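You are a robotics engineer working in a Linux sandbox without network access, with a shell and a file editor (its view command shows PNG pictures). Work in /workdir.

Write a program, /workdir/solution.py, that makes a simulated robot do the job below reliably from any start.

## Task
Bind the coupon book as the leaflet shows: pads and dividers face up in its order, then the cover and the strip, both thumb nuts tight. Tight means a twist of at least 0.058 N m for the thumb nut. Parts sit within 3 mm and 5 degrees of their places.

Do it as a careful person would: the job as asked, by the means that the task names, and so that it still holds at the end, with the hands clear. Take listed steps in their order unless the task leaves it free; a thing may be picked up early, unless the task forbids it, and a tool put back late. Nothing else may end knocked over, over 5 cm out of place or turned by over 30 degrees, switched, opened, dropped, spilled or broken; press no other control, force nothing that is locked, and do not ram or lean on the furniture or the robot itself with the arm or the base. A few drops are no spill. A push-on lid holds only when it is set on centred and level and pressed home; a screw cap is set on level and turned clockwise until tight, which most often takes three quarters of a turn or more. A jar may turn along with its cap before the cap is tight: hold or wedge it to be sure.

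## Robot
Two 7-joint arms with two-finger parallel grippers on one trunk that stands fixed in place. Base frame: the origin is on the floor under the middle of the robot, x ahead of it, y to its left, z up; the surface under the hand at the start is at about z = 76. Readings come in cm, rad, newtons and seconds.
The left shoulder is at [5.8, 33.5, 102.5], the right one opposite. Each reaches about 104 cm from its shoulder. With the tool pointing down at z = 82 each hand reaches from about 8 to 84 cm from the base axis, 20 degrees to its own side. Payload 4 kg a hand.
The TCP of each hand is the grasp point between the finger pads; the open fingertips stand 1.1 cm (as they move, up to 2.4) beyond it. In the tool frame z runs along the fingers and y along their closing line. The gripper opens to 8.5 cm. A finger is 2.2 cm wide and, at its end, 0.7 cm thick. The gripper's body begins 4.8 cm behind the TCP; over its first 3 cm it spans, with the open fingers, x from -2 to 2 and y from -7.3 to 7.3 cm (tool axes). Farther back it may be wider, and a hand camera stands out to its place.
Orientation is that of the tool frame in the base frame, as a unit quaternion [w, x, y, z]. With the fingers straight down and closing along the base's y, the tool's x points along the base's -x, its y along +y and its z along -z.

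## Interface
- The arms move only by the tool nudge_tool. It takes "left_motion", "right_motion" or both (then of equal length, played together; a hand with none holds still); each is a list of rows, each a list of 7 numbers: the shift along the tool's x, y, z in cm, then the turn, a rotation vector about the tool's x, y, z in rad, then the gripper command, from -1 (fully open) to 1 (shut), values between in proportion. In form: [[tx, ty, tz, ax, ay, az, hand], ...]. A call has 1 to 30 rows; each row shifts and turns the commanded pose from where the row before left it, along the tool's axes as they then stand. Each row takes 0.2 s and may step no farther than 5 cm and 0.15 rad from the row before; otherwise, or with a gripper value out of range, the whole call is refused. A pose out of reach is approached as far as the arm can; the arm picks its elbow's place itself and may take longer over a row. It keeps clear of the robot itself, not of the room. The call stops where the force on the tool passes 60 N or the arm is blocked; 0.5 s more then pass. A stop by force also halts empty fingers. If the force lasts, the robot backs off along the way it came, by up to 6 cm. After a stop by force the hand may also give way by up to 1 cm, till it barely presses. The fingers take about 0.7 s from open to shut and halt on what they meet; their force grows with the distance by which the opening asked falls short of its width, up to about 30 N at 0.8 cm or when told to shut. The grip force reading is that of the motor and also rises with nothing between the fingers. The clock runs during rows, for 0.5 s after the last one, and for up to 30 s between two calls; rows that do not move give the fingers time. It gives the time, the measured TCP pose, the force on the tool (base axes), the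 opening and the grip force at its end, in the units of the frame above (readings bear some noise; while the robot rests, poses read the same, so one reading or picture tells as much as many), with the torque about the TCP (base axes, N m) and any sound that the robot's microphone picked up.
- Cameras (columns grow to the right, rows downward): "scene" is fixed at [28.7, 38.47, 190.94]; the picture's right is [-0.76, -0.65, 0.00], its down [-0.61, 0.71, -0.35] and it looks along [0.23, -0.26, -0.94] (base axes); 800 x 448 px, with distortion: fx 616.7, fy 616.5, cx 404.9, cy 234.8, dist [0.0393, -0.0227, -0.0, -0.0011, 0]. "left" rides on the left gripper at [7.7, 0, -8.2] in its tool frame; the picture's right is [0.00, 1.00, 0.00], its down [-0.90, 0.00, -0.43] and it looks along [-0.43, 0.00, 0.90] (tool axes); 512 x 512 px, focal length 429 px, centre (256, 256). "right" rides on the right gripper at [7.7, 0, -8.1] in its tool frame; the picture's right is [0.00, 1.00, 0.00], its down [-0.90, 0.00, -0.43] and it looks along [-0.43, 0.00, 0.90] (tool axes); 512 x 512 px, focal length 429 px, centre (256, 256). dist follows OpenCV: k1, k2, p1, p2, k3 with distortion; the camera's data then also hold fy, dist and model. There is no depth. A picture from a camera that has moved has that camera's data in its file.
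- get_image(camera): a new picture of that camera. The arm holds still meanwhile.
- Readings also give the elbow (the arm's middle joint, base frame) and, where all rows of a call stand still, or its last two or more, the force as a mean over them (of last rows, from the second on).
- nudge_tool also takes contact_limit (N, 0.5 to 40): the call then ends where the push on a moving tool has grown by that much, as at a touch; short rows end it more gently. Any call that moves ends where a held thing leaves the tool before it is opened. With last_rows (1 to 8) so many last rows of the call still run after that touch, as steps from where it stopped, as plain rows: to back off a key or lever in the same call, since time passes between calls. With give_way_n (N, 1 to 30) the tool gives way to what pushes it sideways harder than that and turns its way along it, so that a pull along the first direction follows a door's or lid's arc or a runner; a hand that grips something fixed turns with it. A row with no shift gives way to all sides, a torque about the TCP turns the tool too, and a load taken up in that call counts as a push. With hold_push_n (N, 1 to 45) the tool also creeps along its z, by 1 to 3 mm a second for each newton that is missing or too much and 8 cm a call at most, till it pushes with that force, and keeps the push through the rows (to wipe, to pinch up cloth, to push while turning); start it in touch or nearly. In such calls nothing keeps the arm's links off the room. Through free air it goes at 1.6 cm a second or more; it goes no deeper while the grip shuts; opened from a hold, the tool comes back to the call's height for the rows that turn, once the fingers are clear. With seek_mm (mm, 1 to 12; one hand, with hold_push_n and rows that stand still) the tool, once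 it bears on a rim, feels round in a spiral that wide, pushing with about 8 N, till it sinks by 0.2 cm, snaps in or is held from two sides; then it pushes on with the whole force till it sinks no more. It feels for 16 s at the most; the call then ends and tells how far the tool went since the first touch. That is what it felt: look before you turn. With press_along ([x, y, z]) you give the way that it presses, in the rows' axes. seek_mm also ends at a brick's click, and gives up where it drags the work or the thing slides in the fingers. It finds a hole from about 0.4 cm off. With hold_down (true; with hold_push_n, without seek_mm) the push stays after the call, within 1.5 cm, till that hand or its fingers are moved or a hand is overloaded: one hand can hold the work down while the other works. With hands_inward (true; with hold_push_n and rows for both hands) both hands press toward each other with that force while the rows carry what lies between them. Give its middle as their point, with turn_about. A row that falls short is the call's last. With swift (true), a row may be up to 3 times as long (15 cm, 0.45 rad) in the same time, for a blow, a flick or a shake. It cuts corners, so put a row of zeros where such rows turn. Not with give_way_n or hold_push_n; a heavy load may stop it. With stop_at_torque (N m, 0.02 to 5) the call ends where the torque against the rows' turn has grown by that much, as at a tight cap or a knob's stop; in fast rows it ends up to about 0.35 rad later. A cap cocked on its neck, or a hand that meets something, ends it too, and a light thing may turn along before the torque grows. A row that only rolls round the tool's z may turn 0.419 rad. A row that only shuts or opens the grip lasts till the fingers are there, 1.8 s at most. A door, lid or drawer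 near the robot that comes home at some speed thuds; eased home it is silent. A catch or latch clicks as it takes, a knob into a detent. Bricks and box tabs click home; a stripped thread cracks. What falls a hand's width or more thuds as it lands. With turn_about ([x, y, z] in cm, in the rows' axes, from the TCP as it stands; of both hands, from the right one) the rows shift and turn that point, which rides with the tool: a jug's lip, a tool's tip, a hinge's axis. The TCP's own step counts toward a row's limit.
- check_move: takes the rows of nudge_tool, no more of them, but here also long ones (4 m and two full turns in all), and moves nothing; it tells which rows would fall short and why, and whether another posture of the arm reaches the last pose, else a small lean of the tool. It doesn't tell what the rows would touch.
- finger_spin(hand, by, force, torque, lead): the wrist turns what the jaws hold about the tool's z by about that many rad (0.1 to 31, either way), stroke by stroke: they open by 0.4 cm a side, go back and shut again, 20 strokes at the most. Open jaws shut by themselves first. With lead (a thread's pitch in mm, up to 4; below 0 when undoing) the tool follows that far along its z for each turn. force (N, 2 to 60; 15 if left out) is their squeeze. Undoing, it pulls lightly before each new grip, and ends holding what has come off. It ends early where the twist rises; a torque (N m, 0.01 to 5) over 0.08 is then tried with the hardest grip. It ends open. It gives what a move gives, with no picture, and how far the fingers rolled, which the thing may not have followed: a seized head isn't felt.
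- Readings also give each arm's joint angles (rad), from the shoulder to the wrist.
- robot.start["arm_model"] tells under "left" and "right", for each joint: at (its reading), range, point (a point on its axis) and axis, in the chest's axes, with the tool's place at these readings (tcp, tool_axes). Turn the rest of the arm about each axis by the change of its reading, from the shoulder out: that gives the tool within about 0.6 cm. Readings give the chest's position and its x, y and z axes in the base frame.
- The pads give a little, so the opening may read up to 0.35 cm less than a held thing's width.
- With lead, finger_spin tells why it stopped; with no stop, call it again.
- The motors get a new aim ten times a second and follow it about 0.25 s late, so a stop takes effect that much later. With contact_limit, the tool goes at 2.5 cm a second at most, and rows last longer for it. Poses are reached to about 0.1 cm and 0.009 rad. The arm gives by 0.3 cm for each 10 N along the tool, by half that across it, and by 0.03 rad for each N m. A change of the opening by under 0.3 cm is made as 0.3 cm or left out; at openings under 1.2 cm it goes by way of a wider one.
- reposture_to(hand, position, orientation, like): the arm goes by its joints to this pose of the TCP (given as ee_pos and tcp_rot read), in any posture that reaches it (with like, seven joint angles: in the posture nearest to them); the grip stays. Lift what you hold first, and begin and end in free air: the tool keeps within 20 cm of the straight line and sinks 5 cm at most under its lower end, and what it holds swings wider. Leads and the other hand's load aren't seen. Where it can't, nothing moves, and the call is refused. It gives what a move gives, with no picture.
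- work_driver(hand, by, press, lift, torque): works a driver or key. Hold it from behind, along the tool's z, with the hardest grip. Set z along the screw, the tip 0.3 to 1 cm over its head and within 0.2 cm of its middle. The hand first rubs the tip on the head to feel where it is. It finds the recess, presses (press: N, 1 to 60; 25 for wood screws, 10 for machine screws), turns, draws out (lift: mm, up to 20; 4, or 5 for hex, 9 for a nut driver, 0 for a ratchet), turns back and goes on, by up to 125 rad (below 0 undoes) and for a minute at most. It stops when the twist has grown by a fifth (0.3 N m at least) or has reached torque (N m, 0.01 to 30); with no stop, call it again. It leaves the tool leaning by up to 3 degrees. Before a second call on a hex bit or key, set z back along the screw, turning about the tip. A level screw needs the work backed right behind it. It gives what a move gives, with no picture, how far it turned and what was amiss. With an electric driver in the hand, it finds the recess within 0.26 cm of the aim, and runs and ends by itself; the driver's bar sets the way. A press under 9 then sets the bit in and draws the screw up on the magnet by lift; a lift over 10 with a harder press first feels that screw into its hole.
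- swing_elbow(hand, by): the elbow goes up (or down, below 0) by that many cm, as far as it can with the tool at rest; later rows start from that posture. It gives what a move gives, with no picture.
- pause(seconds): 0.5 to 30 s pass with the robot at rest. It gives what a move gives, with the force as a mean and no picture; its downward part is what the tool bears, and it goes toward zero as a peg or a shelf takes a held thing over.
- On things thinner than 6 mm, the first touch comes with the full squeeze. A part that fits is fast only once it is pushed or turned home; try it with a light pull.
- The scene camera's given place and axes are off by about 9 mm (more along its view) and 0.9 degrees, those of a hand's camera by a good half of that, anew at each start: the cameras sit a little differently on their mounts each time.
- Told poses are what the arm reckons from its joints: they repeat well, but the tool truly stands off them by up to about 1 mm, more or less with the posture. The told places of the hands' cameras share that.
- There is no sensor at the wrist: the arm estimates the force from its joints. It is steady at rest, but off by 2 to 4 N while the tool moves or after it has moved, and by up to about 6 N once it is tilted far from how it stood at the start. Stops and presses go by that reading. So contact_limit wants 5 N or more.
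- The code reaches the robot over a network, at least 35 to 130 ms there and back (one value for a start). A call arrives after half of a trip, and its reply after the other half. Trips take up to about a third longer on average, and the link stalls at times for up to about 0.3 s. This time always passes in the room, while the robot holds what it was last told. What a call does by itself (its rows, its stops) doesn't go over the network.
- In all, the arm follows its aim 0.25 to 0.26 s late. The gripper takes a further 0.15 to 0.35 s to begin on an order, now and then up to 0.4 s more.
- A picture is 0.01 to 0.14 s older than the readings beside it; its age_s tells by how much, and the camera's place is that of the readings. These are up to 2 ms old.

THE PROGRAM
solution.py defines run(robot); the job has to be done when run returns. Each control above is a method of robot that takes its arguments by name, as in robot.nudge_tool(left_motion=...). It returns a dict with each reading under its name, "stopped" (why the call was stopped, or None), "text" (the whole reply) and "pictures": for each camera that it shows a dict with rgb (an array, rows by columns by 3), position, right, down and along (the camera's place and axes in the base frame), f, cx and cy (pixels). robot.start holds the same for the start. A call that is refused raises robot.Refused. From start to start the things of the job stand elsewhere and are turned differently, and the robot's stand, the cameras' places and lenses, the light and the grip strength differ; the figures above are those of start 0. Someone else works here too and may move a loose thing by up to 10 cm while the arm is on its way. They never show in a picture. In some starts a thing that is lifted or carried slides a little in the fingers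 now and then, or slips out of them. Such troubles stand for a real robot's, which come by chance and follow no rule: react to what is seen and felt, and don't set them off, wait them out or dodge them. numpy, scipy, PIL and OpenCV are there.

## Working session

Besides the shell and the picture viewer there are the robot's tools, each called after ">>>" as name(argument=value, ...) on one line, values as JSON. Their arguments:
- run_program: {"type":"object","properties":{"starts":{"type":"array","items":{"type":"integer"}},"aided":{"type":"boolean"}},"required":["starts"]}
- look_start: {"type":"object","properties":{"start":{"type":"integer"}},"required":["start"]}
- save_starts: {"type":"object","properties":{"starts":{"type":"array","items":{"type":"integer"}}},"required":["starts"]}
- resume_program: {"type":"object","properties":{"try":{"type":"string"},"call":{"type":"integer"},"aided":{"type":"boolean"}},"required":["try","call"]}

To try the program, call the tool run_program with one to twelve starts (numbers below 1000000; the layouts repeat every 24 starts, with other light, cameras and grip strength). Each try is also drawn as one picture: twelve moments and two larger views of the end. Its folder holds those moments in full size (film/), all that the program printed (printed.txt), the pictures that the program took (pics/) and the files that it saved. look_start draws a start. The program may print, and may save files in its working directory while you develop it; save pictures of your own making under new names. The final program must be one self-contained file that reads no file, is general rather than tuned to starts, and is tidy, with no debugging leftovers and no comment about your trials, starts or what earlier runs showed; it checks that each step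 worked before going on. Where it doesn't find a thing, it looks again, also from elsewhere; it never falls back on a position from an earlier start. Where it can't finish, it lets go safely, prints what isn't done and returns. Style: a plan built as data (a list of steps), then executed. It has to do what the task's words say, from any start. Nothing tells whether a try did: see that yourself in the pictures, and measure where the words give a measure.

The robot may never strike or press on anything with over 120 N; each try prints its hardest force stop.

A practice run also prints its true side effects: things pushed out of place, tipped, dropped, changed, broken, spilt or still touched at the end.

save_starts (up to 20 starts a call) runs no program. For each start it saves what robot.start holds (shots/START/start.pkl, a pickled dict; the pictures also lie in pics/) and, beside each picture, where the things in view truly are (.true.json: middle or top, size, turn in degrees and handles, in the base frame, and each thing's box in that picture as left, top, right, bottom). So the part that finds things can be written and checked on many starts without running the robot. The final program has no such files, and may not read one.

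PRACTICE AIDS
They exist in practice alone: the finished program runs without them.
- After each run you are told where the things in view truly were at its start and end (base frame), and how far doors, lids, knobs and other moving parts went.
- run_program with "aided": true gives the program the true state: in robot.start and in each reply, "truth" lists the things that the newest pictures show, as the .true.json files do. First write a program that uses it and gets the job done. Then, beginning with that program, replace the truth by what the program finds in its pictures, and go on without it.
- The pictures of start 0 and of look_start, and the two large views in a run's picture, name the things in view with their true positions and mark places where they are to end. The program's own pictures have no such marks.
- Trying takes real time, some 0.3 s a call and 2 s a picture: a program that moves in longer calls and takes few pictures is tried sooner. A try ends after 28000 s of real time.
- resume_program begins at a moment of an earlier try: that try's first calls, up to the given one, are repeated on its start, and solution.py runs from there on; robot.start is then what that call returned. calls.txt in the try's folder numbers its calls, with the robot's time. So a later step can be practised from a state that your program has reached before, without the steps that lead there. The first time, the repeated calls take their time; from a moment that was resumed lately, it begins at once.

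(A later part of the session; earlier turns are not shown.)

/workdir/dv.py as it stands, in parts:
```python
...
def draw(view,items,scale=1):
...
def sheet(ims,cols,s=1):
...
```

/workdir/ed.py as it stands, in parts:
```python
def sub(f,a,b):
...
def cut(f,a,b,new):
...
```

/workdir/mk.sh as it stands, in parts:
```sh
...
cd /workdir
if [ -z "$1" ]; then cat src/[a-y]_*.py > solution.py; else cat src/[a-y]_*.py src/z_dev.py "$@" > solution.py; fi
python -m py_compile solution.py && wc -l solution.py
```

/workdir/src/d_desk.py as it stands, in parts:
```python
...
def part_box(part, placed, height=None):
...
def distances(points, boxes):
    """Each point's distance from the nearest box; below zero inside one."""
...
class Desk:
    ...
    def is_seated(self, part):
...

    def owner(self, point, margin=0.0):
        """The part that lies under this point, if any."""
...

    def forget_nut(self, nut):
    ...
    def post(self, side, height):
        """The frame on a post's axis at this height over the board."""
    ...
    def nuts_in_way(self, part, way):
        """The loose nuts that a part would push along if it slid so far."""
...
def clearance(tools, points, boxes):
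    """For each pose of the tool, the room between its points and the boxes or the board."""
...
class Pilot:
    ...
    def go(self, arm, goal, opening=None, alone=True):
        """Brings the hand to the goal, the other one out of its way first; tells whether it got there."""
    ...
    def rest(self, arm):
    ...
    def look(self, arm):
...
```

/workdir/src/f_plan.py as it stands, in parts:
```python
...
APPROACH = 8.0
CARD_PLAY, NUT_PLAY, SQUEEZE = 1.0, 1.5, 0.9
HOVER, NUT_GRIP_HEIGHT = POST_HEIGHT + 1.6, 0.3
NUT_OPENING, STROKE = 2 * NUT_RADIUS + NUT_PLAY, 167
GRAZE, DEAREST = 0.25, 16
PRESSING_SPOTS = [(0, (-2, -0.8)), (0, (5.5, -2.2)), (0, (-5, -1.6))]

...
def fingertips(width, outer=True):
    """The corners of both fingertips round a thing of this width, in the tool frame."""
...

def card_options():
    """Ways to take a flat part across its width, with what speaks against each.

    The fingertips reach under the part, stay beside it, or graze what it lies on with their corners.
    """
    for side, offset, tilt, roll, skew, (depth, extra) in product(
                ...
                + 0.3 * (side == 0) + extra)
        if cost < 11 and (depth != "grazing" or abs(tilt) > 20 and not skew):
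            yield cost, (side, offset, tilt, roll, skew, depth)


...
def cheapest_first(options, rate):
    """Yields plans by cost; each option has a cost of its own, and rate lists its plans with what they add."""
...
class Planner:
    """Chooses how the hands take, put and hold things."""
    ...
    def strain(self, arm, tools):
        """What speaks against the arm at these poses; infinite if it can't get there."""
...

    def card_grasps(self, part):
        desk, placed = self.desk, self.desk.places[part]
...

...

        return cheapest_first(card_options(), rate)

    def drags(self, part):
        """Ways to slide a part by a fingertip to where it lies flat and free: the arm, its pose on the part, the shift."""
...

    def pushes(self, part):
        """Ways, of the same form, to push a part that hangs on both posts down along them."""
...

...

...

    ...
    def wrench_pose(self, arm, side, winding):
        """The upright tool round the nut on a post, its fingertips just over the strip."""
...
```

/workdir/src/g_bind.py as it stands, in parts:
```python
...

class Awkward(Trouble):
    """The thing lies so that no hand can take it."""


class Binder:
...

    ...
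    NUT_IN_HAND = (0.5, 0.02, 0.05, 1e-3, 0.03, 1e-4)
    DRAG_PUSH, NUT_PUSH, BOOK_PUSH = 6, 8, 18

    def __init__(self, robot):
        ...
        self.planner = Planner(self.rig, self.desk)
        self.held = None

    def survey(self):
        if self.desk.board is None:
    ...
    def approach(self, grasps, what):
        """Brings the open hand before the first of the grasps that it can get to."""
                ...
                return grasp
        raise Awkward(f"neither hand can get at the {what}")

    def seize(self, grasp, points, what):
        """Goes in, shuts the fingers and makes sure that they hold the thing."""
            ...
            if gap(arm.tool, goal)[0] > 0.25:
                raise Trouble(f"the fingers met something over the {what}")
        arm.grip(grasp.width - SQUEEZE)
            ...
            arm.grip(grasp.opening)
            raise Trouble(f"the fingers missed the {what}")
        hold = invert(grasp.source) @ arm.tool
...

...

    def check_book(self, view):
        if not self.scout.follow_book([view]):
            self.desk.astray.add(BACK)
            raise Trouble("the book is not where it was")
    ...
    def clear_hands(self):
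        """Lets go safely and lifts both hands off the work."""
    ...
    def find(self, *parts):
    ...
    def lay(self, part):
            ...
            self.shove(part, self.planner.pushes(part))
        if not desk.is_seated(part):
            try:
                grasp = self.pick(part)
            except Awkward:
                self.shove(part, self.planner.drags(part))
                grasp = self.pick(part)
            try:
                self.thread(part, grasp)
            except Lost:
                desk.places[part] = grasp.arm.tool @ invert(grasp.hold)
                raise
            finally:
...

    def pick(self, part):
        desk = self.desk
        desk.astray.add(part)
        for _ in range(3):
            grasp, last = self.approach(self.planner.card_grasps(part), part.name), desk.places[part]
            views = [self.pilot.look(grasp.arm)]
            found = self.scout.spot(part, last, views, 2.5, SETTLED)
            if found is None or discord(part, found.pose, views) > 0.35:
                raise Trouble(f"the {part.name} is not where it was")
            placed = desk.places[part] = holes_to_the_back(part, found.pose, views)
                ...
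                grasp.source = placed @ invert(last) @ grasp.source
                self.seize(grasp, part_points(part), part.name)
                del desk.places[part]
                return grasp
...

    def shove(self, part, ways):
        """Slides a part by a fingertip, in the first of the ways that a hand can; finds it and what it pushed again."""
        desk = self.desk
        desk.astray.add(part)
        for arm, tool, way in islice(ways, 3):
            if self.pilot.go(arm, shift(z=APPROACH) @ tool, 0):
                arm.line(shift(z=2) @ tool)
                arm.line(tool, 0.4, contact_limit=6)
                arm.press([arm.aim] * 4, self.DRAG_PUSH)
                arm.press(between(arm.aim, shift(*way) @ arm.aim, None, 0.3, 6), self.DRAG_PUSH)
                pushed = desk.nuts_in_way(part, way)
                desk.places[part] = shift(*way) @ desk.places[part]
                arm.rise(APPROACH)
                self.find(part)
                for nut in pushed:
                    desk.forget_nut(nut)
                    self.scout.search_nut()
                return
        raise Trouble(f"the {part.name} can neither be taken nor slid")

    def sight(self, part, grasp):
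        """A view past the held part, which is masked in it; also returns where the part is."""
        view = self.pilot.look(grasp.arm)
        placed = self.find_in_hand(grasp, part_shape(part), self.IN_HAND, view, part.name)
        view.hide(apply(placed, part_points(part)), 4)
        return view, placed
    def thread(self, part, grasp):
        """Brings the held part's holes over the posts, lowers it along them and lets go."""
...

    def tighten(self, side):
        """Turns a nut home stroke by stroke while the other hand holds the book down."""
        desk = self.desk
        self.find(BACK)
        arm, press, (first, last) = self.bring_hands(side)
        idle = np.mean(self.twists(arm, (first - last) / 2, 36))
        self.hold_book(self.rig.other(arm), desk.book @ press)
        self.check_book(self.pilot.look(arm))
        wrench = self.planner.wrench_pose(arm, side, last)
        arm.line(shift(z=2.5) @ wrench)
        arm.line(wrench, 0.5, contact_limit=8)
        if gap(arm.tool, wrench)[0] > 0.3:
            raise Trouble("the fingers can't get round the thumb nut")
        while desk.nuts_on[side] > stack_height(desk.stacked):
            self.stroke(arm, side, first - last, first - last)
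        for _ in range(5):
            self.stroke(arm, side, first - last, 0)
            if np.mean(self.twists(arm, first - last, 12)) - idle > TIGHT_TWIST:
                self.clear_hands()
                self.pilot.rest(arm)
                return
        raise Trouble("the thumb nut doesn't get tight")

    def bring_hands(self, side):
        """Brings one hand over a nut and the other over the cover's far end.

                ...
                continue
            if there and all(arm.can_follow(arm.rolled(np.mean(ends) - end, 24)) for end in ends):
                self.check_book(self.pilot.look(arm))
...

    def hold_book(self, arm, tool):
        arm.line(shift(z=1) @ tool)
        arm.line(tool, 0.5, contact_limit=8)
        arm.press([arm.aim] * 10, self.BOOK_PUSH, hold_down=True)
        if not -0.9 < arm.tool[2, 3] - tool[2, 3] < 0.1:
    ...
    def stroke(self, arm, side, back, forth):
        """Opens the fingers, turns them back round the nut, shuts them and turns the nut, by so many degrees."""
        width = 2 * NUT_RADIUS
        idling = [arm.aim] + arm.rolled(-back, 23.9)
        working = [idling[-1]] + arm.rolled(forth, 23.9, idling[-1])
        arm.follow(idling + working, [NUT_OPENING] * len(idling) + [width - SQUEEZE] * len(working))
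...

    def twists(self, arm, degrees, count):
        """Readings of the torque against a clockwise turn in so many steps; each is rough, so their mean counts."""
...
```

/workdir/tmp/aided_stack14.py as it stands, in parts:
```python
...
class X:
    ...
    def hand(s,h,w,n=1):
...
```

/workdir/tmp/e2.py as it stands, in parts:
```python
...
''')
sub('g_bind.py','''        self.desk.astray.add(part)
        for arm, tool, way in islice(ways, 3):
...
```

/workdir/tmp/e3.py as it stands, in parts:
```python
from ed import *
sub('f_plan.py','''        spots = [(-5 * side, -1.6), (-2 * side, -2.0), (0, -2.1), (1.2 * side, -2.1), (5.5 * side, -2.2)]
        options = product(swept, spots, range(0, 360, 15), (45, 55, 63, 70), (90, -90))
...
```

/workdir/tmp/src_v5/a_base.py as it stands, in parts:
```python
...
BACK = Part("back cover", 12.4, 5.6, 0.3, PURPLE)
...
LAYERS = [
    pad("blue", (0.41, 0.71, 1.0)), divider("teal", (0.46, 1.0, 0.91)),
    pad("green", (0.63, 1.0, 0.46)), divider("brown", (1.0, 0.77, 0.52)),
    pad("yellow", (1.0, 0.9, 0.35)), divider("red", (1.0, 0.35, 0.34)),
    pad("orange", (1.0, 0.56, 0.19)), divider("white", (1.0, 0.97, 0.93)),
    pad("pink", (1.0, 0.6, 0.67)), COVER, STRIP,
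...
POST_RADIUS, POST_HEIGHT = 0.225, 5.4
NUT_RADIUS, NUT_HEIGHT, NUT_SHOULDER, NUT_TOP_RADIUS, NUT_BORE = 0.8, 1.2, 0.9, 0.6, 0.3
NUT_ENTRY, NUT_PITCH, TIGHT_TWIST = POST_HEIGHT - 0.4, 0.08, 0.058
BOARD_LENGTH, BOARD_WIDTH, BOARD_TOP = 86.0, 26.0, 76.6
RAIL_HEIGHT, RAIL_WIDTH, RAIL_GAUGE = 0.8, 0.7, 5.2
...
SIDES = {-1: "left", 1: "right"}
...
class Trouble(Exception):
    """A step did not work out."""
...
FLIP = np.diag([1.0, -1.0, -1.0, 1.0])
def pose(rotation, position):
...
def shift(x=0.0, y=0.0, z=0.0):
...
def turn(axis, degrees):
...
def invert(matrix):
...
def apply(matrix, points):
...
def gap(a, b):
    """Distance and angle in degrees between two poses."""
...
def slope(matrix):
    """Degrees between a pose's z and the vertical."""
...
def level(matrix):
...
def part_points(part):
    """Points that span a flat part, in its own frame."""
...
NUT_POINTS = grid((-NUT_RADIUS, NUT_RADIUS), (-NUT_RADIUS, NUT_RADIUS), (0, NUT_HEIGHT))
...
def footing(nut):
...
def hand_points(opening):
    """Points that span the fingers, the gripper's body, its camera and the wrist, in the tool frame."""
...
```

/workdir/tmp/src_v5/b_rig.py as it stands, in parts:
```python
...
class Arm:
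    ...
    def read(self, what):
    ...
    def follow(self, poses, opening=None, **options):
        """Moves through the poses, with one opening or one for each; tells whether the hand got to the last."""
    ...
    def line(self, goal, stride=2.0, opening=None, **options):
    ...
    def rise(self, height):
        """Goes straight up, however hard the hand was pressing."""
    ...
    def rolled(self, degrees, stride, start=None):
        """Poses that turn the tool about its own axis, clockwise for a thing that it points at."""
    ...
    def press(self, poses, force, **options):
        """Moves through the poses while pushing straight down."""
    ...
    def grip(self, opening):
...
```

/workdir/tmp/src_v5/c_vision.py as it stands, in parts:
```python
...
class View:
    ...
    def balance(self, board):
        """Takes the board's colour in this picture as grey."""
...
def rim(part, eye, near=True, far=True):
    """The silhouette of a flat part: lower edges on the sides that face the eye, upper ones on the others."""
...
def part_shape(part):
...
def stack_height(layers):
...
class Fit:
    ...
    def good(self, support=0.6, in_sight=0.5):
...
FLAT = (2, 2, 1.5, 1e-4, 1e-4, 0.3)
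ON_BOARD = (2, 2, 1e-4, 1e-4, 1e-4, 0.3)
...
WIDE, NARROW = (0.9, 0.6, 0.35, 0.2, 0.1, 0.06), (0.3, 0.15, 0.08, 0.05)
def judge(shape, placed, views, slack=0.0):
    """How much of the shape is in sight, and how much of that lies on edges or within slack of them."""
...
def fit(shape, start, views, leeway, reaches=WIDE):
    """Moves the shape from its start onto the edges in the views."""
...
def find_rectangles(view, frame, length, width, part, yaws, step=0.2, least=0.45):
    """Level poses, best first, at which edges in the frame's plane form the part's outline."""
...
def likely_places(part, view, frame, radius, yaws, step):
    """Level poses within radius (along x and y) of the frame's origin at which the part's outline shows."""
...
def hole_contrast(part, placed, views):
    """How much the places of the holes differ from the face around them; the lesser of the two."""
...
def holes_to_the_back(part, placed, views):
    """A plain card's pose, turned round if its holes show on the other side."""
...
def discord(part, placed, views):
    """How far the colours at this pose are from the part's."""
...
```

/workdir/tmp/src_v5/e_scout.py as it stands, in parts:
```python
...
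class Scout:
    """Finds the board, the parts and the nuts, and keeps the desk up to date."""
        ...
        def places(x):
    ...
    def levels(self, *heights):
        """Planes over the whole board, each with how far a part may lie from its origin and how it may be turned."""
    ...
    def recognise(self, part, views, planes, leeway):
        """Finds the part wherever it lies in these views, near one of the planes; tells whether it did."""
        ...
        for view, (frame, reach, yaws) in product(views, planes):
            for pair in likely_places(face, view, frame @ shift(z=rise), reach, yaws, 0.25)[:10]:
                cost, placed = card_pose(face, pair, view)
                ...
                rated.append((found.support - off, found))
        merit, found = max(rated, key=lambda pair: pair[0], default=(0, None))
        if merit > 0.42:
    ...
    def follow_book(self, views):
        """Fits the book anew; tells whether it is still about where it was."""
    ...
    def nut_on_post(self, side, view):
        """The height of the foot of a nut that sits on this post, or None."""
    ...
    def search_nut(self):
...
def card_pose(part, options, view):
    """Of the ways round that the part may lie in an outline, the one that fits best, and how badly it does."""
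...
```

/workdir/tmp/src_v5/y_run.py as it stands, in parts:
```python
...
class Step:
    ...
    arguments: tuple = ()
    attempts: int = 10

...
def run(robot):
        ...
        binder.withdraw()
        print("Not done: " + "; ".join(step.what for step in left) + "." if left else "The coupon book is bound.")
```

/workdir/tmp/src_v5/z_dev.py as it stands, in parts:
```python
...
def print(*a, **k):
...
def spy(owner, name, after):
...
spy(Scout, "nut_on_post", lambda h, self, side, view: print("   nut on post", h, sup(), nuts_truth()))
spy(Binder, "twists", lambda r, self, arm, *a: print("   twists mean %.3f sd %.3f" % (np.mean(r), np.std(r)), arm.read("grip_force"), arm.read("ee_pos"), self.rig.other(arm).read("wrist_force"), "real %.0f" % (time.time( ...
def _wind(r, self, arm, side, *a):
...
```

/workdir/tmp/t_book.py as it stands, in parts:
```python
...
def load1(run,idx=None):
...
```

View /workdir/tmp/a.png

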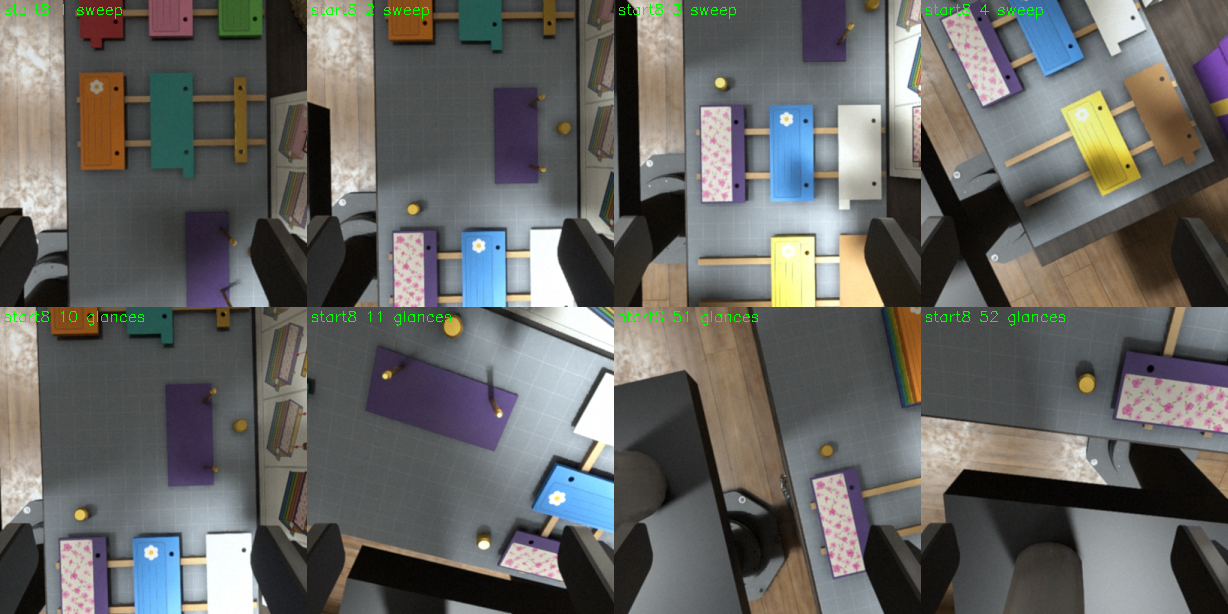

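```bash
cd /workdir; sed -n '/^def find_rectangles/,/^def hole_contrast/p;/^def likely_places/,/^def /p;/^def hole_contrast/,/^def discord/p' src/c_vision.py | head -90; cat > tmp/t_w8.py <<'EOF'
__name__='x'; exec(open('/workdir/tmp/t_book.py').read())
d,rig,get=load1('033_start8'); v10,desk,S=get(10); err=d['log'][10]['error']
views=[]
for i in range(5):
    d['log'][i]['error']=err; v=get(i)[0]; v.balance(desk.board); views.append(v)
print([v.arm.name for v in views], v10.arm.name, list(p.name for p in desk.places))
W=[p for p in LAYERS if 'white' in p.name][0]
t=[t for t in views[3].truth if 'white' in t['name']][0]; T=shift(*t['centre'][:2],t['foot_top_z'][0])@turn('z',t['yaw'])@shift(-0.6)
for k,v in enumerate(views):
    j=judge(part_shape(W),T,[v]); print(k,'%.2f %.2f'%(j.support,j.in_sight),'discord %.2f holes %.2f'%(discord(W,T,[v]),hole_contrast(W,T,[v])), card_pose(W,(T,),v)[0])
f=fit(part_shape(W),T,views,ON_BOARD,WIDE); print(f.support,f.in_sight,discord(W,f.pose,views))
sc=Scout(rig,desk,None); fr,reach,yaws=sc.levels(RAIL_HEIGHT)[0]
for pair in likely_places(W,views[3],fr,reach,yaws,0.25)[:10]: print((invert(T)@pair[0])[:2,3],'%.2f'%card_pose(W,pair,views[3])[0],end=';')
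print(); print([(invert(T)@r)[:2,3].round(1) for r in find_rectangles(views[3],desk.board@shift(z=1.2),94,34,LAYERS[0],range(0,180,4))[:9]])
r=fit(lambda e: rim(LAYERS[0],e),T,[views[3]],FLAT,NARROW); print(r.support,r.in_sight,(invert(T)@r.pose)[:3,3])
sheet([draw(views[3],[(part_shape(W),T,(0,0,255))],2)[250:800,600:]],1)
EOF
python tmp/t_w8.py
```

```text
def find_rectangles(view, frame, length, width, part, yaws, step=0.2, least=0.45):
    """Level poses, best first, at which edges in the frame's plane form the part's outline."""
    image, valid = view.from_above(frame, length, width, step)
    if not valid.any():
        return []
    logs = np.log(image + 12)
    features = (logs - 0.5 * logs.mean(2, keepdims=True)).astype("f4")
    valid = cv2.erode(valid.astype("u1"), np.ones((3, 3)))[..., None]
    rows, columns = np.nonzero(valid[..., 0])
    slopes = [cv2.Sobel(features, -1, *order, scale=0.25) * valid for order in ((1, 0), (0, 1))]
    middle = (np.array(valid.shape[1::-1]) - 1) / 2
    found = []
    for yaw in yaws if len(rows) else ():
        spin = turn("z", yaw)[:2, :2]
        spread = (np.c_[columns, rows][::7] - middle) @ spin
        low = spread.min(0) - 2
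        to_map, size = np.c_[spin, spin @ low + middle], tuple((spread.max(0) + 3 - low).astype(int).tolist())
        dx, dy = (cv2.warpAffine(spin[0, k] * slopes[0] + spin[1, k] * slopes[1], to_map, size,
                                 flags=cv2.INTER_LINEAR | cv2.WARP_INVERSE_MAP) for k in (0, 1))
        dx, dy = (np.linalg.norm(cv2.blur(d, box), axis=2) for d, box in ((dx, (1, 5)), (dy, (5, 1))))
        ends = cv2.blur(cv2.dilate(np.clip((dx - dy) / 0.12, 0, 1), np.ones((1, 3))), (1, int(part.width / step) - 1))
        sides = cv2.blur(cv2.dilate(np.clip((dy - dx) / 0.12, 0, 1), np.ones((3, 1))), (int(part.length / step) - 1, 1))
        score = np.prod([slid(ends, k * part.length / 2 / step, 0) + 0.1 for k in (-1, 1)]
                        + [slid(sides, 0, k * part.width / 2 / step) + 0.1 for k in (-1, 1)], 0) ** 0.25 - 0.1
        score = cv2.GaussianBlur(score, (0, 0), 0.6)
        for row, column in zip(*np.nonzero((score > least) & (score == cv2.dilate(score, np.ones((7, 7)))))):
            found.append((score[row, column], (to_map @ (column, row, 1) - middle) * step, yaw))
    kept = []
    for score, place, yaw in sorted(found, key=lambda f: -f[0]):
        if all(np.linalg.norm(place - other) > 0.9 or abs(wrap(2 * (yaw - turned))) > 30 for other, turned in kept):
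            kept.append((place, yaw))
    return [frame @ shift(*place, -part.thick) @ turn("z", yaw) for place, yaw in kept]


def likely_places(part, view, frame, radius, yaws, step):
def likely_places(part, view, frame, radius, yaws, step):
    """Level poses within radius (along x and y) of the frame's origin at which the part's outline shows."""
    """Level poses within radius (along x and y) of the frame's origin at which the part's outline shows."""
    face, offset = (PANEL, PANEL_Y) if part.spine else (part, 0)
    face, offset = (PANEL, PANEL_Y) if part.spine else (part, 0)
    size = part.length + 2 * radius[0], part.width + 2 * radius[1]
    size = part.length + 2 * radius[0], part.width + 2 * radius[1]
    found = find_rectangles(view, frame @ shift(z=part.thick), *size, face, yaws, step, 0.3)
    found = find_rectangles(view, frame @ shift(z=part.thick), *size, face, yaws, step, 0.3)
    return [[placed @ turn("z", spin) @ shift(0, -offset) for spin in (0, 180)] for placed in found]
    return [[placed @ turn("z", spin) @ shift(0, -offset) for spin in (0, 180)] for placed in found]




def hole_contrast(part, placed, views):
def hole_contrast(part, placed, views):
def hole_contrast(part, placed, views):
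    """How much the places of the holes differ from the face around them; the lesser of the two."""
    contrasts = []
    for x in (-HOLE_X, HOLE_X):
        centre, each = np.array([x, part.hole_y, part.thick]), []
        for view in views:
            inner, outer = (view.colours(apply(placed, arc(centre, radius, 0, np.pi, 12)[:, :3])) for radius in (0.17, 0.5))
            if len(inner) == len(outer) == 12:
                each.append(np.median(np.linalg.norm(np.log(inner + 12) - np.log(np.median(outer, 0) + 12), axis=1)))
        contrasts += [np.max(each)] if each else []
    return min(contrasts, default=0.0)


def holes_to_the_back(part, placed, views):
    """A plain card's pose, turned round if its holes show on the other side."""
    turned = placed @ turn("z", 180)
    plain = part in LAYERS and not part.spine and part.hole_y
    return turned if plain and hole_contrast(part, turned, views) > hole_contrast(part, placed, views) else placed


def discord(part, placed, views):
['left', 'left', 'left', 'left', 'left'] left ['pink pad', 'front cover', 'back cover', 'blue pad', 'teal divider', 'green pad', 'brown divider', 'yellow pad', 'red divider', 'orange pad']
0 0.00 0.00 discord 1.00 holes 0.00 1.2
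1 0.00 0.00 discord 1.00 holes 0.00 1.2
2 1.00 0.36 discord 0.04 holes 0.00 0.23990397417691575
3 0.98 1.00 discord 0.04 holes 1.20 0.043464051603356584
4 0.89 0.46 discord 0.02 holes 1.18 0.018765338271202896
0.9540425786306422 1.0 0.03874906544478772
[ 0.03 -8.67] 0.54;[  0.04 -17.17] 0.31;[0.03 0.08] 0.04;[  0.29 -18.92] 0.27;[  2.85 -21.91] 0.26;[-0.68 -8.63] 0.66;[  0.41 -17.61] 0.41;[ 15.71 -16.08] 0.24;[-11.83   0.78] 0.27;[-0.05 -7.86] 0.66;
[array([ 0. , -8.6]), array([  0. , -17.2]), array([0., 0.]), array([  0.2, -19. ]), array([-0.4, -8.8]), array([ 15.6, -16.1]), array([  0. , -13.8]), array([  0.3, -17.8]), array([-11.8,   0.7])]
0.9431255607306958 1.0 [ 0.02  0.15 -0.48]
```

```bash
cd /workdir; cat >> tmp/t_w8.py <<'EOF'
print({p.name:P[:3,3].round(1).tolist() for p,P in desk.places.items()})
print(sc.recognise(W,views,sc.levels(RAIL_HEIGHT),ON_BOARD), desk.places.get(W))
for i in range(5): print(i,[ (t['name'].split()[0]) for t in views[i].truth], views[i].grey)
EOF
python tmp/t_w8.py | tail -12; sed -n '/^class View/,/    def from_above/p' src/c_vision.py; sed -n '/    def look(/,/    def rest/p' src/d_desk.py | head -40;  sed -n '/    def calibrate/,/    def levels/p' src/e_scout.py
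```

```text
[array([ 0. , -8.6]), array([  0. , -17.2]), array([0., 0.]), array([  0.2, -19. ]), array([-0.4, -8.8]), array([ 15.6, -16.1]), array([  0. , -13.8]), array([  0.3, -17.8]), array([-11.8,   0.7])]
0.9431255607306958 1.0 [ 0.02  0.15 -0.48]
{'pink pad': [40.0, 75.5, 77.5], 'front cover': [31.4, 23.0, 76.8], 'back cover': [44.5, 41.0, 76.6], 'blue pad': [40.0, 23.0, 77.4], 'teal divider': [40.0, 59.0, 77.4], 'green pad': [48.8, 75.5, 77.4], 'brown divider': [48.8, 6.4, 77.4], 'yellow pad': [40.0, 6.5, 77.4], 'red divider': [31.4, 75.5, 77.4], 'orange pad': [31.3, 59.0, 77.4]}
True [[ 0.    1.   -0.   48.73]
 [-1.    0.    0.   22.98]
 [ 0.    0.    1.   77.4 ]
 [ 0.    0.    0.    1.  ]]
0 ['blue', 'teal', 'green', 'brown', 'yellow', 'red', 'orange', 'white', 'pink', 'floral', 'binding', 'thumb', 'thumb', 'long', 'grey', 'back'] [0.99 1.01 1.  ]
1 ['blue', 'teal', 'green', 'brown', 'yellow', 'red', 'orange', 'white', 'pink', 'floral', 'binding', 'thumb', 'thumb', 'grey', 'back', 'book'] [0.98 1.01 1.01]
2 ['blue', 'teal', 'green', 'brown', 'yellow', 'red', 'orange', 'white', 'pink', 'floral', 'binding', 'thumb', 'thumb', 'grey', 'back', 'book'] [0.98 1.01 1.01]
3 ['blue', 'teal', 'green', 'brown', 'yellow', 'red', 'orange', 'white', 'pink', 'floral', 'binding', 'thumb', 'thumb', 'grey', 'back', 'box'] [0.96 1.01 1.03]
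4 ['blue', 'teal', 'green', 'brown', 'yellow', 'red', 'orange', 'white', 'pink', 'floral', 'binding', 'thumb', 'thumb', 'box', 'gift', 'blue'] [0.96 1.01 1.04]
class View:
    """A picture with its camera's place and a mask of what the hand leaves in sight."""

    def __init__(self, picture, arm=None):
        self.arm = arm
        self.image = cv2.GaussianBlur(picture["rgb"].astype("f4"), (0, 0), 0.7)
        self.told = camera_pose(picture)
        self.focal = np.array([picture["f"], picture.get("fy", picture["f"])])
        self.centre = np.array([picture["cx"], picture["cy"]]) - 0.5
        self.bend = np.asarray(picture.get("dist", np.zeros(5)), float)
        self.clear = np.zeros(self.image.shape[:2], "u1")
        self.clear[3:-3, 3:-3] = 1
        self.grey = np.ones(3)
        if arm:
            self.tool = pose(self.told[:3, :3] @ arm.mount[:3, :3].T, arm.read("ee_pos"))
            for solid in finger_solids(arm.read("width")):
                self.hide(apply(self.tool, solid), 4 if arm.calibrated else 16)

    @property
    def camera(self):
        return self.tool @ self.arm.mount @ self.arm.mount_error if self.arm else self.told

    def project(self, points, camera=None):
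        local = apply(invert(self.camera if camera is None else camera), points)
        flat = np.clip(local[..., :2] / np.maximum(local[..., 2:], 0.5), -3, 3)
        if self.bend.any():
            square = np.minimum((flat ** 2).sum(-1, keepdims=True), 1)
            flat = flat * (1 + self.bend[0] * square + self.bend[1] * square ** 2)
        return flat * self.focal + self.centre

    def hide(self, points, margin):
        """Masks what a convex solid covers."""
        hull = cv2.convexHull(np.round(self.project(points)).astype("i4"))
        cv2.fillConvexPoly(self.clear, hull, 0)
        cv2.polylines(self.clear, [hull], True, 0, 2 * margin)

    def sees(self, pixels):
        size = np.array(self.clear.shape[::-1]) - 1
        index = np.clip(np.round(pixels), 0, size).astype(int)
        return self.clear[index[..., 1], index[..., 0]] > 0

    def colours(self, points):
        """The colours of those of the points that are in sight."""
        pixels = self.project(points)
        return sample(self.image, pixels)[self.sees(pixels)]

    def balance(self, board):
        """Takes the board's colour in this picture as grey."""
        colours = self.colours(apply(board, grid(map_axis(BOARD_LENGTH, 1), map_axis(BOARD_WIDTH, 1), (0,)))) + 1
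        greys = colours[(colours.min(1) > 0.7 * colours.max(1)) & (colours.max(1) < 245)]
        if len(greys) > 20:
            self.grey = np.median(greys / greys.mean(1, keepdims=True), 0)

    def tint(self, points):
        """The points' colour, whatever the light, leaving out glare if it can; None if they are out of sight."""
        colours = self.colours(points) + 1
        if len(colours) < len(points) / 3:
            return None
        dull = colours[colours.max(1) < 245]
        colour = np.median(dull if len(dull) > len(colours) / 6 else colours, 0) / self.grey
        return colour / colour.max()

    def from_above(self, frame, length, width, step):
    def look(self, arm):
        view = arm.look()
        if self.desk.board is not None:
            view.balance(self.desk.board)
        return view

    def look_at(self, arm, target, distance, yaw, tilt=0, alone=True):
        """A view of the target from the side yaw; a tilt of 25 degrees brings the camera straight above it."""
        for tool, _ in zip(self.viewpoints(arm, np.asarray(target, float), distance, yaw, tilt), range(3)):
            if self.go(arm, tool, FULL_OPENING, alone):
                return self.look(arm)
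        raise Trouble(f"the {arm.name} hand can't get a view of the place")
    def calibrate(self, arm, views=()):
        """Finds how the hand's camera really sits, from views of the same parts from several sides."""
        desk = self.desk
        middle = desk.places.get(BACK, desk.board)
        middle = desk.board @ shift(*apply(invert(desk.board), middle[:3, 3]))
        ahead = bearing(middle[:3, 3] - arm.shoulder)
        views = [*views] + [self.pilot.look_at(arm, apply(middle, (x, y, 0)), distance, ahead + spin, tilt)
                            for x, y, distance, spin, tilt in self.CALIBRATION]
        self.adjust(arm, views, 2.5, DEPTH_GUESSES, 0.6)
        for part in list(desk.places):
            rough = desk.places[part]
            if not self.rig.other(arm).calibrated and not self.settle(part, views):
                desk.places[part] = rough
        self.adjust(arm, views, 0.8, (0,), 0.05)
        arm.calibrated = True

    def adjust(self, arm, views, radius, depths, height_leeway):
        """Fits the camera's mount and the parts' places to all views at once."""
        desk = self.desk
        fits = [(part, view, surest(self.spot(part, shift(z=depth) @ placed, [view], radius, FLAT) for depth in depths))
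                for view in views for part, placed in desk.places.items()]
        matches = [(part, Match(view, desk.shape(part), found.pose, 0)) for part, view, found in fits if found and found.good(0.7)]
        if len({id(match.view) for _, match in matches}) < 4:
            raise Trouble(f"the {arm.name} camera sees too little to be calibrated")
        parts = list(dict.fromkeys(part for part, _ in matches))
        heights = {part: shift(z=nearest_rest(desk.places[part][2, 3]) - desk.places[part][2, 3]) for part in parts}

        def places(x):
            return {part: heights[part] @ desk.places[part] @ twist(six) for part, six in zip(parts, x[6:].reshape(-1, 6))}

        def misses(x):
            placed, mount = places(x), arm.mount @ twist(x[:6])
            return np.concatenate([match.misses(placed[part], match.view.tool @ mount) for part, match in matches])

        leeway = np.r_[MOUNT_LEEWAY, np.tile((2, 2, height_leeway, 1e-4, 1e-4, 0.1), len(parts))]
        x = np.zeros(len(leeway))
        for scale in (30, 8, 2, 1):
            x = gauss_newton(lambda x: misses(x) / scale, x, leeway)
        if np.median(np.abs(misses(x))) > 1.2:
            raise Trouble(f"the {arm.name} camera's views don't agree")
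        arm.mount_error = twist(x[:6])
        if not self.rig.other(arm).calibrated:
            desk.places.update(places(x))

    def levels(self, *heights):
```

```bash
cd /workdir; cat > tmp/t_w8.py <<'EOF'
__name__='x'; exec(open('/workdir/tmp/t_book.py').read())
d,rig,get=load1('033_start8'); v10,desk,S=get(10); err=d['log'][10]['error']
views=[get(i)[0] for i in range(5)]; print([v.grey for v in views]); arm=views[0].arm; arm.mount_error=err; arm.calibrated=True
W=[p for p in LAYERS if 'white' in p.name][0]
t=[t for t in views[3].truth if 'white' in t['name']][0]; T=shift(*t['centre'][:2],t['foot_top_z'][0])@turn('z',t['yaw'])@shift(-0.6)
for k,v in enumerate(views):
    j=judge(part_shape(W),T,[v]); print(k,'%.2f %.2f'%(j.support,j.in_sight),'discord %.2f holes %.2f'%(discord(W,T,[v]),hole_contrast(W,T,[v])), card_pose(W,(T,),v)[0])
f=fit(part_shape(W),T,views,ON_BOARD,WIDE); print(f.support,f.in_sight,discord(W,f.pose,views))
sc=Scout(rig,desk,None); fr,reach,yaws=sc.levels(RAIL_HEIGHT)[0]
for pair in likely_places(W,views[3],fr,reach,yaws,0.25)[:10]: print((invert(T)@pair[0])[:2,3],'%.2f'%card_pose(W,pair,views[3])[0],end=';')
print(sc.recognise(W,views,sc.levels(RAIL_HEIGHT),ON_BOARD), desk.places.get(W))
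sheet([draw(views[3],[(part_shape(W),T,(0,0,255))],1)],1)
EOF
python tmp/t_w8.py; sed -n '/    def from_above/,/^def \|^class /p' src/c_vision.py | head -16
```

```text
[array([0.99, 1.01, 1.  ], dtype=float32), array([0.98, 1.01, 1.01], dtype=float32), array([0.97, 1.01, 1.01], dtype=float32), array([0.96, 1.01, 1.03], dtype=float32), array([0.95, 1.01, 1.04], dtype=float32)]
0 0.00 0.00 discord 1.00 holes 0.00 1.2
1 0.00 0.00 discord 1.00 holes 0.00 1.2
2 1.00 0.27 discord 0.03 holes 0.00 0.23264210050352183
3 0.98 0.89 discord 0.04 holes 1.20 0.04352045918323709
4 0.89 0.46 discord 0.02 holes 1.18 0.024670169503653385
0.9487840584433868 0.8863636363636361 0.03747091132578937
[ 0.03 -8.67] 0.54;[  0.04 -17.17] 0.31;[  0.29 -18.92] 0.27;[-0.65 -8.63] 0.67;[ 15.53 -16.07] 0.23;[  0.44 -17.71] 0.44;[-11.78   0.88] 0.27;[  0.03 -13.92] 0.22;[-0.02 -7.95] 0.64;[ -0.25 -17.89] 0.30;False None
    def from_above(self, frame, length, width, step):
        """The picture laid on the frame's xy plane, centred on its origin, and where that is valid."""
        xs, ys = np.meshgrid(map_axis(length, step), map_axis(width, step))
        pixels = self.project(apply(frame, np.dstack([xs, ys, 0 * xs])))
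        blur = step * self.focal[0] / abs(self.camera[2, 3] - frame[2, 3]) / 3
        return sample(cv2.GaussianBlur(self.image, (0, 0), max(blur, 0.1)), pixels), self.sees(pixels)


def map_axis(size, step):
```

```bash
cd /workdir; for s in 16 13 18 4 19 17; do echo -n "$s: "; grep "^X \(free\)" runs/033_start$s/dev.txt | sed 's/.* t \([0-9]*\) real \([0-9]*\)/\1:\2/' | tr '\n' ' '; done; echo; cat > tmp/e4.py <<'EOF'
from ed import *
# recognising
cut('e_scout.py','''            for pair in likely_places(face, view''','''        merit, found = max(rated''','''            guesses = [card_pose(face, pair, view) for pair in likely_places(face, view, frame @ shift(z=rise), reach, yaws, 0.25)[:30]]
            for cost, placed in sorted(guesses, key=lambda guess: guess[0])[:8]:
                if cost < 0.5:
                    fits.append(fit(shape, placed @ shift(z=-rise), views, leeway, WIDE))
        others = [(other, placed) for other, placed in desk.places.items() if other is not part and other is not BACK]
        rated = []
        for found in (found for found in fits if found.good(0.6, 0.6) and desk.on_board(found.pose[:3, 3], 1)):
            shown = found.pose @ shift(z=rise)
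            off = discord(face, shown, views)
            holes = 1 if part is BACK else hole_contrast(part, holes_to_the_back(part, shown, views), views)
            if not any(gap(shown, placed)[0] < 3.5 and discord(other, placed, views) < off - 0.05 * (gap(shown, placed)[0] > 1.5)
                       for other, placed in others):
                rated.append((found.support - off - 0.15 * max(1 - 2 * holes, 0), found))
''')
sub('d_desk.py','''    def owner(self, point, margin=0.0):''','''    def on_board(self, points, margin):
        """Whether all the points lie over the board or within a margin of it."""
        return (np.abs(apply(invert(self.board), points)[..., :2]) < np.array([BOARD_LENGTH, BOARD_WIDTH]) / 2 + margin).all()

    def on_rails(self, part):
        return abs(self.places[part][2, 3] - BOARD_TOP - RAIL_HEIGHT) < 0.25 and slope(self.places[part]) < 2.5

    def owner(self, point, margin=0.0):''')
# dragging
cut('f_plan.py','    def drags(self, part):','    def pushes(self, part):','''    def touches(self, part):
        """Poses of the shut hand on a part, the best first.

        A leaning part follows the fingertip only if that presses near the edge that it leans on.
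        """
        placed, edge = self.desk.places[part], part.width / 2
        incline = np.degrees(np.arcsin(placed[2, 1]))
        uphill = np.copysign(1, incline)
        spots = np.arange(edge - 0.35, -edge / 2, -0.3) if abs(incline) > 8 else (0, edge / 2, -edge / 2)
        for spot, lean, yaw in product(spots, (0, 15, 30), (0, 90, 180, 270)):
            orientation = turn("x", uphill * lean - incline) @ turn("z", yaw) @ FLIP
            corners = apply(orientation, fingertips(0))
            heel = corners[corners[:, 2] < corners[:, 2].min() + 0.1].mean(0)
            yield 3 * abs(spot - spots[0]) + lean / 60, placed @ shift(*np.array([0, uphill * spot, part.thick + 0.1]) - heel) @ orientation

    def drags(self, part):
        """Ways to slide a part by a fingertip to where it lies flat and free: the arm, its pose on the part, the shift."""
        desk, placed = self.desk, self.desk.places[part]
        fixtures, obstacles, points = desk.fixtures(but=part), desk.obstacles(but=part), apply(placed, part_points(part))
        flat = shift(z=BOARD_TOP + 0.1 - placed[2, 3]) @ level(placed)
        room = apply(flat, part_points(replace(part, length=part.length + 0.6, width=part.width + 4)))
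        leaning = min(distances(points, fixtures).min(), 0) - 0.1
        posts = np.array([desk.post(side, height)[:3, 3] for side in SIDES for height in np.arange(0, POST_HEIGHT, 0.05)])
        touches = [(cost + self.strain(arm, [tool, shift(z=APPROACH) @ tool]), arm, tool) for cost, tool in self.touches(part)
                   if clearance([tool, shift(z=2) @ tool, shift(z=APPROACH) @ tool], hand_points(0), obstacles).min() > 0.1
                   for arm in self.rig.arms]
        touches = sorted((touch for touch in touches if touch[0] < np.inf), key=lambda touch: touch[0])

        def rate(distance, direction):
            way = apply(turn("z", direction), (distance, 0, 0))
            pushed = desk.nuts_in_way(part, way)
            berth = np.vstack([room] + [apply(footing(nut), 2 * NUT_POINTS) for nut in pushed]) + way
            if not desk.on_board(berth, 0.5) or distances(berth, fixtures).min() < 0.1:
                return []
            if any(distances(points + share * way, fixtures).min() < leaning for share in np.linspace(0, 1, 12)):
                return []
            plans = {}
            for cost, arm, tool in touches:
                tools = [shift(*share * way) @ tool for share in (0.1, 0.3, 0.6, 1)]
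                if arm not in plans and self.strain(arm, tools) < np.inf and clearance(tools, hand_points(0), obstacles).min() > 0.05:
                    plans[arm] = cost + 12 * len(pushed), (arm, tool, way)
            return plans.values()

        hooked = distances(posts, [part_box(part, placed)]).min() < 0
        options = [] if hooked or not touches else product(np.arange(1.5, 24, 1.5), range(0, 360, 15))
        return cheapest_first([(option[0], option) for option in options], rate)

''')
sub('f_plan.py','''def card_options():
    """Ways to take a flat part across its width, with what speaks against each.

    The fingertips reach under the part, stay beside it, or graze what it lies on with their corners.
    """''','''def card_options(bold):
    """Ways to take a flat part across its width, with what speaks against each; bold ones take it by an end or askew.

    The fingertips reach under the part, stay beside it, or graze what it lies on with their corners.
    """''')
sub('f_plan.py','''        if cost < 11 and (depth != "grazing" or abs(tilt) > 20 and not skew):''','''        if cost < 11 and (depth != "grazing" or abs(tilt) > 20 and not skew) and (bold or abs(offset) < 3 and not skew):''')
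sub('f_plan.py','def card_grasps(self, part):','def card_grasps(self, part, bold=True):')
sub('f_plan.py','card_options(), rate','card_options(bold), rate')
cut('g_bind.py','''        if not desk.is_seated(part):
            try:
                grasp = self.pick(part)''','''            try:
                self.thread(part, grasp)''','''        for _ in range(3):
            if desk.is_seated(part) or not self.is_cramped(part) or not self.shove(part, self.planner.drags(part)):
                break
        if not desk.is_seated(part):
            grasp = self.pick(part)
''')
sub('g_bind.py','''    def pick(self, part):
''','''    def is_cramped(self, part):
        """Whether a part had better be slid into the open before it is taken."""
        return self.misses > 1 or not any(self.planner.card_grasps(part, bold=self.desk.on_rails(part)))

    def pick(self, part):
''')
sub('g_bind.py','''            grasp, last = self.approach(self.planner.card_grasps(part), part.name), desk.places[part]
''','''            self.misses += 1
            grasp, last = self.approach(self.planner.card_grasps(part), part.name), desk.places[part]
            self.misses -= 1
''')
sub('g_bind.py','''                self.seize(grasp, part_points(part), part.name)
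''','''                self.misses += 1
                self.seize(grasp, part_points(part), part.name)
                self.misses = 0
''')
sub('g_bind.py','''        self.held = None

''','''        self.held, self.misses = None, 0

''')
sub('g_bind.py','''class Awkward(Trouble):
    """The thing lies so that no hand can take it."""
''','''class Missed(Trouble):
    """No hand got hold of the thing."""
''')
sub('g_bind.py','raise Awkward(','raise Missed(')
sub('g_bind.py','raise Trouble(f"the fingers met something','raise Missed(f"the fingers met something')
sub('g_bind.py','raise Trouble(f"the fingers missed','raise Missed(f"the fingers missed')
sub('g_bind.py','''            self.misses += 1
            grasp, last = self.approach(self.planner.card_grasps(part), part.name), desk.places[part]
            self.misses -= 1
''','''            grasp, last = self.approach(self.planner.card_grasps(part), part.name), desk.places[part]
''')
sub('g_bind.py','''                self.misses += 1
                self.seize(grasp, part_points(part), part.name)
                self.misses = 0
''','''                self.seize(grasp, part_points(part), part.name)
''')
sub('g_bind.py','''            grasp = self.pick(part)
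            try:
                self.thread(part, grasp)
            except Lost:
                desk.places[part] = grasp.arm.tool @ invert(grasp.hold)
                raise
            finally:
                desk.places.setdefault(part, grasp.source)
''','''            try:
                grasp, self.misses = self.pick(part), 0
            except Missed:
                self.misses += 1
                raise
            try:
                self.thread(part, grasp)
            except Lost:
                desk.places[part] = grasp.arm.tool @ invert(grasp.hold)
                raise
            finally:
                desk.places.setdefault(part, grasp.source)
''')
cut('g_bind.py','    def shove(self, part, ways):','    def sight(self, part, grasp):','''    def shove(self, part, ways):
        """Slides a part by a fingertip, in the first of the ways that a hand can; tells whether one could."""
        desk, barred = self.desk, []
        for arm, tool, way in islice(ways, 40):
            if any(arm is other and gap(tool, there)[0] < 1 and gap(tool, there)[1] < 10 for other, there in barred):
                continue
            if not self.pilot.go(arm, shift(z=APPROACH) @ tool, 0):
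                barred.append((arm, tool))
                continue
            desk.astray.add(part)
            arm.line(shift(z=2) @ tool)
            arm.line(tool, 0.4, contact_limit=6)
            for share, rows in ((0, 6), (0.3, 20), (0.7, 20)):
                arm.press([shift(*share * way * (row + 1) / rows) @ arm.aim for row in range(rows)], self.DRAG_PUSH)
            pushed = desk.nuts_in_way(part, way)
            desk.places[part], self.misses = shift(*way) @ desk.places[part], 0
            arm.rise(APPROACH)
            self.find(part)
            for nut in pushed:
                desk.forget_nut(nut)
                self.scout.search_nut()
            return True
        return False

''')
# the book's check and the tightening
sub('g_bind.py','''    def check_book(self, view):
        if not self.scout.follow_book([view]):
''','''    def check_book(self, view, side=None):
        """Makes sure that the book is in its place, by its edges or else by the nut on this side."""
        if not self.scout.follow_book([view]) and (side is None or self.scout.nut_on_post(side, view) is None):
''')
cut('g_bind.py','    def tighten(self, side):','    def bring_hands(self, side):','''    def tighten(self, side):
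        """Turns a nut home stroke by stroke while the other hand holds the book down."""
        desk = self.desk
        self.find(BACK)
        arm, press, (first, last) = self.bring_hands(side)
        self.hold_book(self.rig.other(arm), desk.book @ press, self.EDGE_PUSH if abs(press[0, 3]) > 5.5 else self.BOOK_PUSH)
        self.check_book(self.pilot.look(arm), side)
        wrench = self.planner.wrench_pose(arm, side, last)
        arm.line(shift(z=2.5) @ wrench)
        arm.line(wrench, 0.5, contact_limit=8)
        if gap(arm.tool, wrench)[0] > 0.3:
            raise Trouble("the fingers can't get round the thumb nut")
        while desk.nuts_on[side] > stack_height(desk.stacked) - NUT_PITCH / 2:
            self.stroke(arm, side, first - last, first - last)
        for _ in range(3):
            twist_felt = self.feel_twist(arm, side)
            if twist_felt > TIGHT_TWIST:
                print(f"The {SIDES[side]} thumb nut bears a twist of about {twist_felt:.2f} N m.")
                break
        else:
            self.doubts.append(f"the {SIDES[side]} thumb nut is turned home, but its twist reads only {twist_felt:.2f} N m")
        self.clear_hands()
        self.pilot.rest(arm)

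''')
sub('g_bind.py','''                self.check_book(self.pilot.look(arm))
                return arm, on_book, ends''','''                self.check_book(self.pilot.look(arm), side)
                return arm, on_book, ends''')
sub('g_bind.py','''the other over the cover's far end.''','''the other over the cover.''')
sub('g_bind.py','''    def hold_book(self, arm, tool):''','''    def hold_book(self, arm, tool, force):''')
sub('g_bind.py','''[arm.aim] * 10, self.BOOK_PUSH, hold_down''','''[arm.aim] * 10, force, hold_down''')
sub('g_bind.py','DRAG_PUSH, NUT_PUSH, BOOK_PUSH = 6, 8, 18','DRAG_PUSH, NUT_PUSH, BOOK_PUSH, EDGE_PUSH = 6, 8, 18, 9')
sub('g_bind.py','''        self.held, self.misses = None, 0
''','''        self.held, self.misses, self.doubts = None, 0, []
''')
cut('g_bind.py','    def twists(self, arm, degrees, count):',None,'''    def feel_twist(self, arm, side):
        """Turns the nut on a little; returns the torque that this takes more than the same turn of the open hand."""
        self.stroke(arm, side, 70, 42)
        gripping = self.torque(arm, 14)
        arm.grip(NUT_OPENING)
        return gripping - self.torque(arm, 14)

    def torque(self, arm, degrees, steps=10):
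        """The torque against a clockwise turn; one reading is rough, so it is the mean over many small steps."""
        readings = []
        for _ in range(steps):
            arm.follow(arm.rolled(degrees / steps, ROLL_STEP))
            readings.append(arm.read("moment")[2])
        return np.mean(readings)
''')
sub('g_bind.py','arm.rolled(-back, 23.9)','arm.rolled(-back, ROLL_STEP)')
sub('g_bind.py','arm.rolled(forth, 23.9, idling','arm.rolled(forth, ROLL_STEP, idling')
sub('g_bind.py','np.mean(ends) - end, 24)','np.mean(ends) - end, ROLL_STEP)')
sub('f_plan.py','NUT_OPENING, STROKE = 2 * NUT_RADIUS + NUT_PLAY, 167','NUT_OPENING, STROKE, ROLL_STEP = 2 * NUT_RADIUS + NUT_PLAY, 167, 23.9')
sub('f_plan.py','PRESSING_SPOTS = [(0, (-2, -0.8)), (0, (5.5, -2.2)), (0, (-5, -1.6))]','''# Where a fingertip may hold the book down, with x toward the nut; away from the middle it tilts the cover.
PRESSING_SPOTS = [(0, (-2, -0.8)), (6, (-2, -1.6)), (8, (0, -1.6)), (10, (1.2, -2.1)), (15, (-5, -1.6)), (25, (5.5, -2.2))]''')
sub('y_run.py','attempts: int = 10','attempts: int = 12')
sub('y_run.py','''        print("Not done: " + "; ".join(step.what for step in left) + "." if left else "The coupon book is bound.")''','''        for doubt in binder.doubts:
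            print(f"Not sure: {doubt}.")
        print("Not done: " + "; ".join(step.what for step in left) + "." if left else "The coupon book is bound.")''')
sub('z_dev.py','''spy(Binder, "twists", lambda r, self, arm, *a: print("   twists mean %.3f sd %.3f" % (np.mean(r), np.std(r)),''','''spy(Binder, "torque", lambda r, self, arm, *a: print("   torque %.3f" % r,''')
EOF
PYTHONPATH=. python tmp/e4.py; ./mk.sh; python tmp/t_w8.py | tail -5 | cut -c1-60,150-; cat > tmp/t_dr.py <<'EOF'
__name__='x'; exec(open('/workdir/tmp/t_book.py').read())
for run,i,k in (('031_start17',46,7),('033_start22',33,3),('033_start9',65,9),('033_start9',54,9),('033_start9',57,9)):
    d,rig,get=load1(run); v,desk,S=get(i)
    for a in rig.arms: a.calibrated=True
    P=Planner(rig,desk); part=LAYERS[k]; B=invert(desk.book)
    t=time.time(); print(run,i,(B@desk.places[part])[:3,3],'slope %.0f'%slope(desk.places[part]))
    print('  drags',[(a.name,(B[:3,:3]@w).round(1)[:2],apply(invert(desk.places[part])@tl,(0,0,2.4)).round(1),int(np.degrees(np.arccos(-tl[2,2])))) for a,tl,w in islice(P.drags(part),3)],round(time.time()-t,1),'sure',any(P.card_grasps(part,False)),round(time.time()-t,1))
d,rig,get=load1('033_start0'); v,desk,S=get(65); sc=Scout(rig,desk,None); print([sc.nut_on_post(s,v) for s in SIDES])
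EOF
python tmp/t_dr.py
```

```text
16: 788:5650 794:5710 13: 621:5256 627:5320 18: 645:5187 651:5245 4: 612:5563 617:5625 19: 770:6139 775:6203 17: 724:6030 730:6102 
2247 solution.py
0.9487840584433868 0.8863636363636361 0.03747091132578937
[ 0.03 -8.67] 0.54;[  0.04 -17.17] 0.31;[  0.29 -18.92] 0.273 -13.92] 0.22;[-0.02 -7.95] 0.64;[ -0.25 -17.89] 0.30;True [[ 0.    1.   -0.   48.73]
 [-1.    0.   -0.   22.98]
 [-0.    0.    1.   77.4 ]
 [ 0.    0.    0.    1.  ]]
031_start17 46 [ 2.57 -4.41  1.79] slope 43
  drags [('left', array([-2.3, -3.9]), array([-0. ,  1.6,  1. ]), 0), ('left', array([-1.2, -4.3]), array([-0. ,  1.6,  1. ]), 0), ('left', array([-0.1, -4.5]), array([-0. ,  1.6,  1. ]), 0)] 0.5 sure False 0.9
033_start22 33 [-0.39 -7.69  1.01] slope 21
  drags [('left', array([-1.5, -0.4]), array([-0. ,  1.3,  0.7]), 0), ('left', array([-1.3, -0.7]), array([-0. ,  1.3,  0.7]), 0), ('left', array([-1.1, -1. ]), array([-0. ,  1.3,  0.7]), 0)] 0.2 sure False 0.7
033_start9 65 [ 2.49 -4.5   2.1 ] slope 46
  drags [('left', array([-3.1, -3.3]), array([-0. ,  1.7,  1.2]), 0), ('left', array([-2.1, -4. ]), array([-0. ,  1.7,  1.2]), 0), ('left', array([-1. , -4.4]), array([-0. ,  1.7,  1.2]), 0)] 0.5 sure False 0.9
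033_start9 54 [-2.36 -5.54  0.54] slope 10
  drags [('left', array([-1.4, -2.6]), array([-0. ,  1.4,  0.6]), 0), ('left', array([-0.7, -2.9]), array([-0. ,  1.4,  0.6]), 0), ('left', array([ 0.1, -3. ]), array([-0. ,  1.4,  0.6]), 0)] 0.3 sure False 1.4
033_start9 57 [-2.15 -5.58  0.26] slope 4
  drags [('left', array([-2. , -2.2]), array([-0. , -0.7,  0.4]), 0), ('left', array([-1.4, -2.7]), array([-0. , -0.7,  0.4]), 0), ('left', array([-0.6, -2.9]), array([-0. , -0.7,  0.4]), 0)] 0.4 sure False 1.2
[None, np.float64(5.243562290190596)]
```

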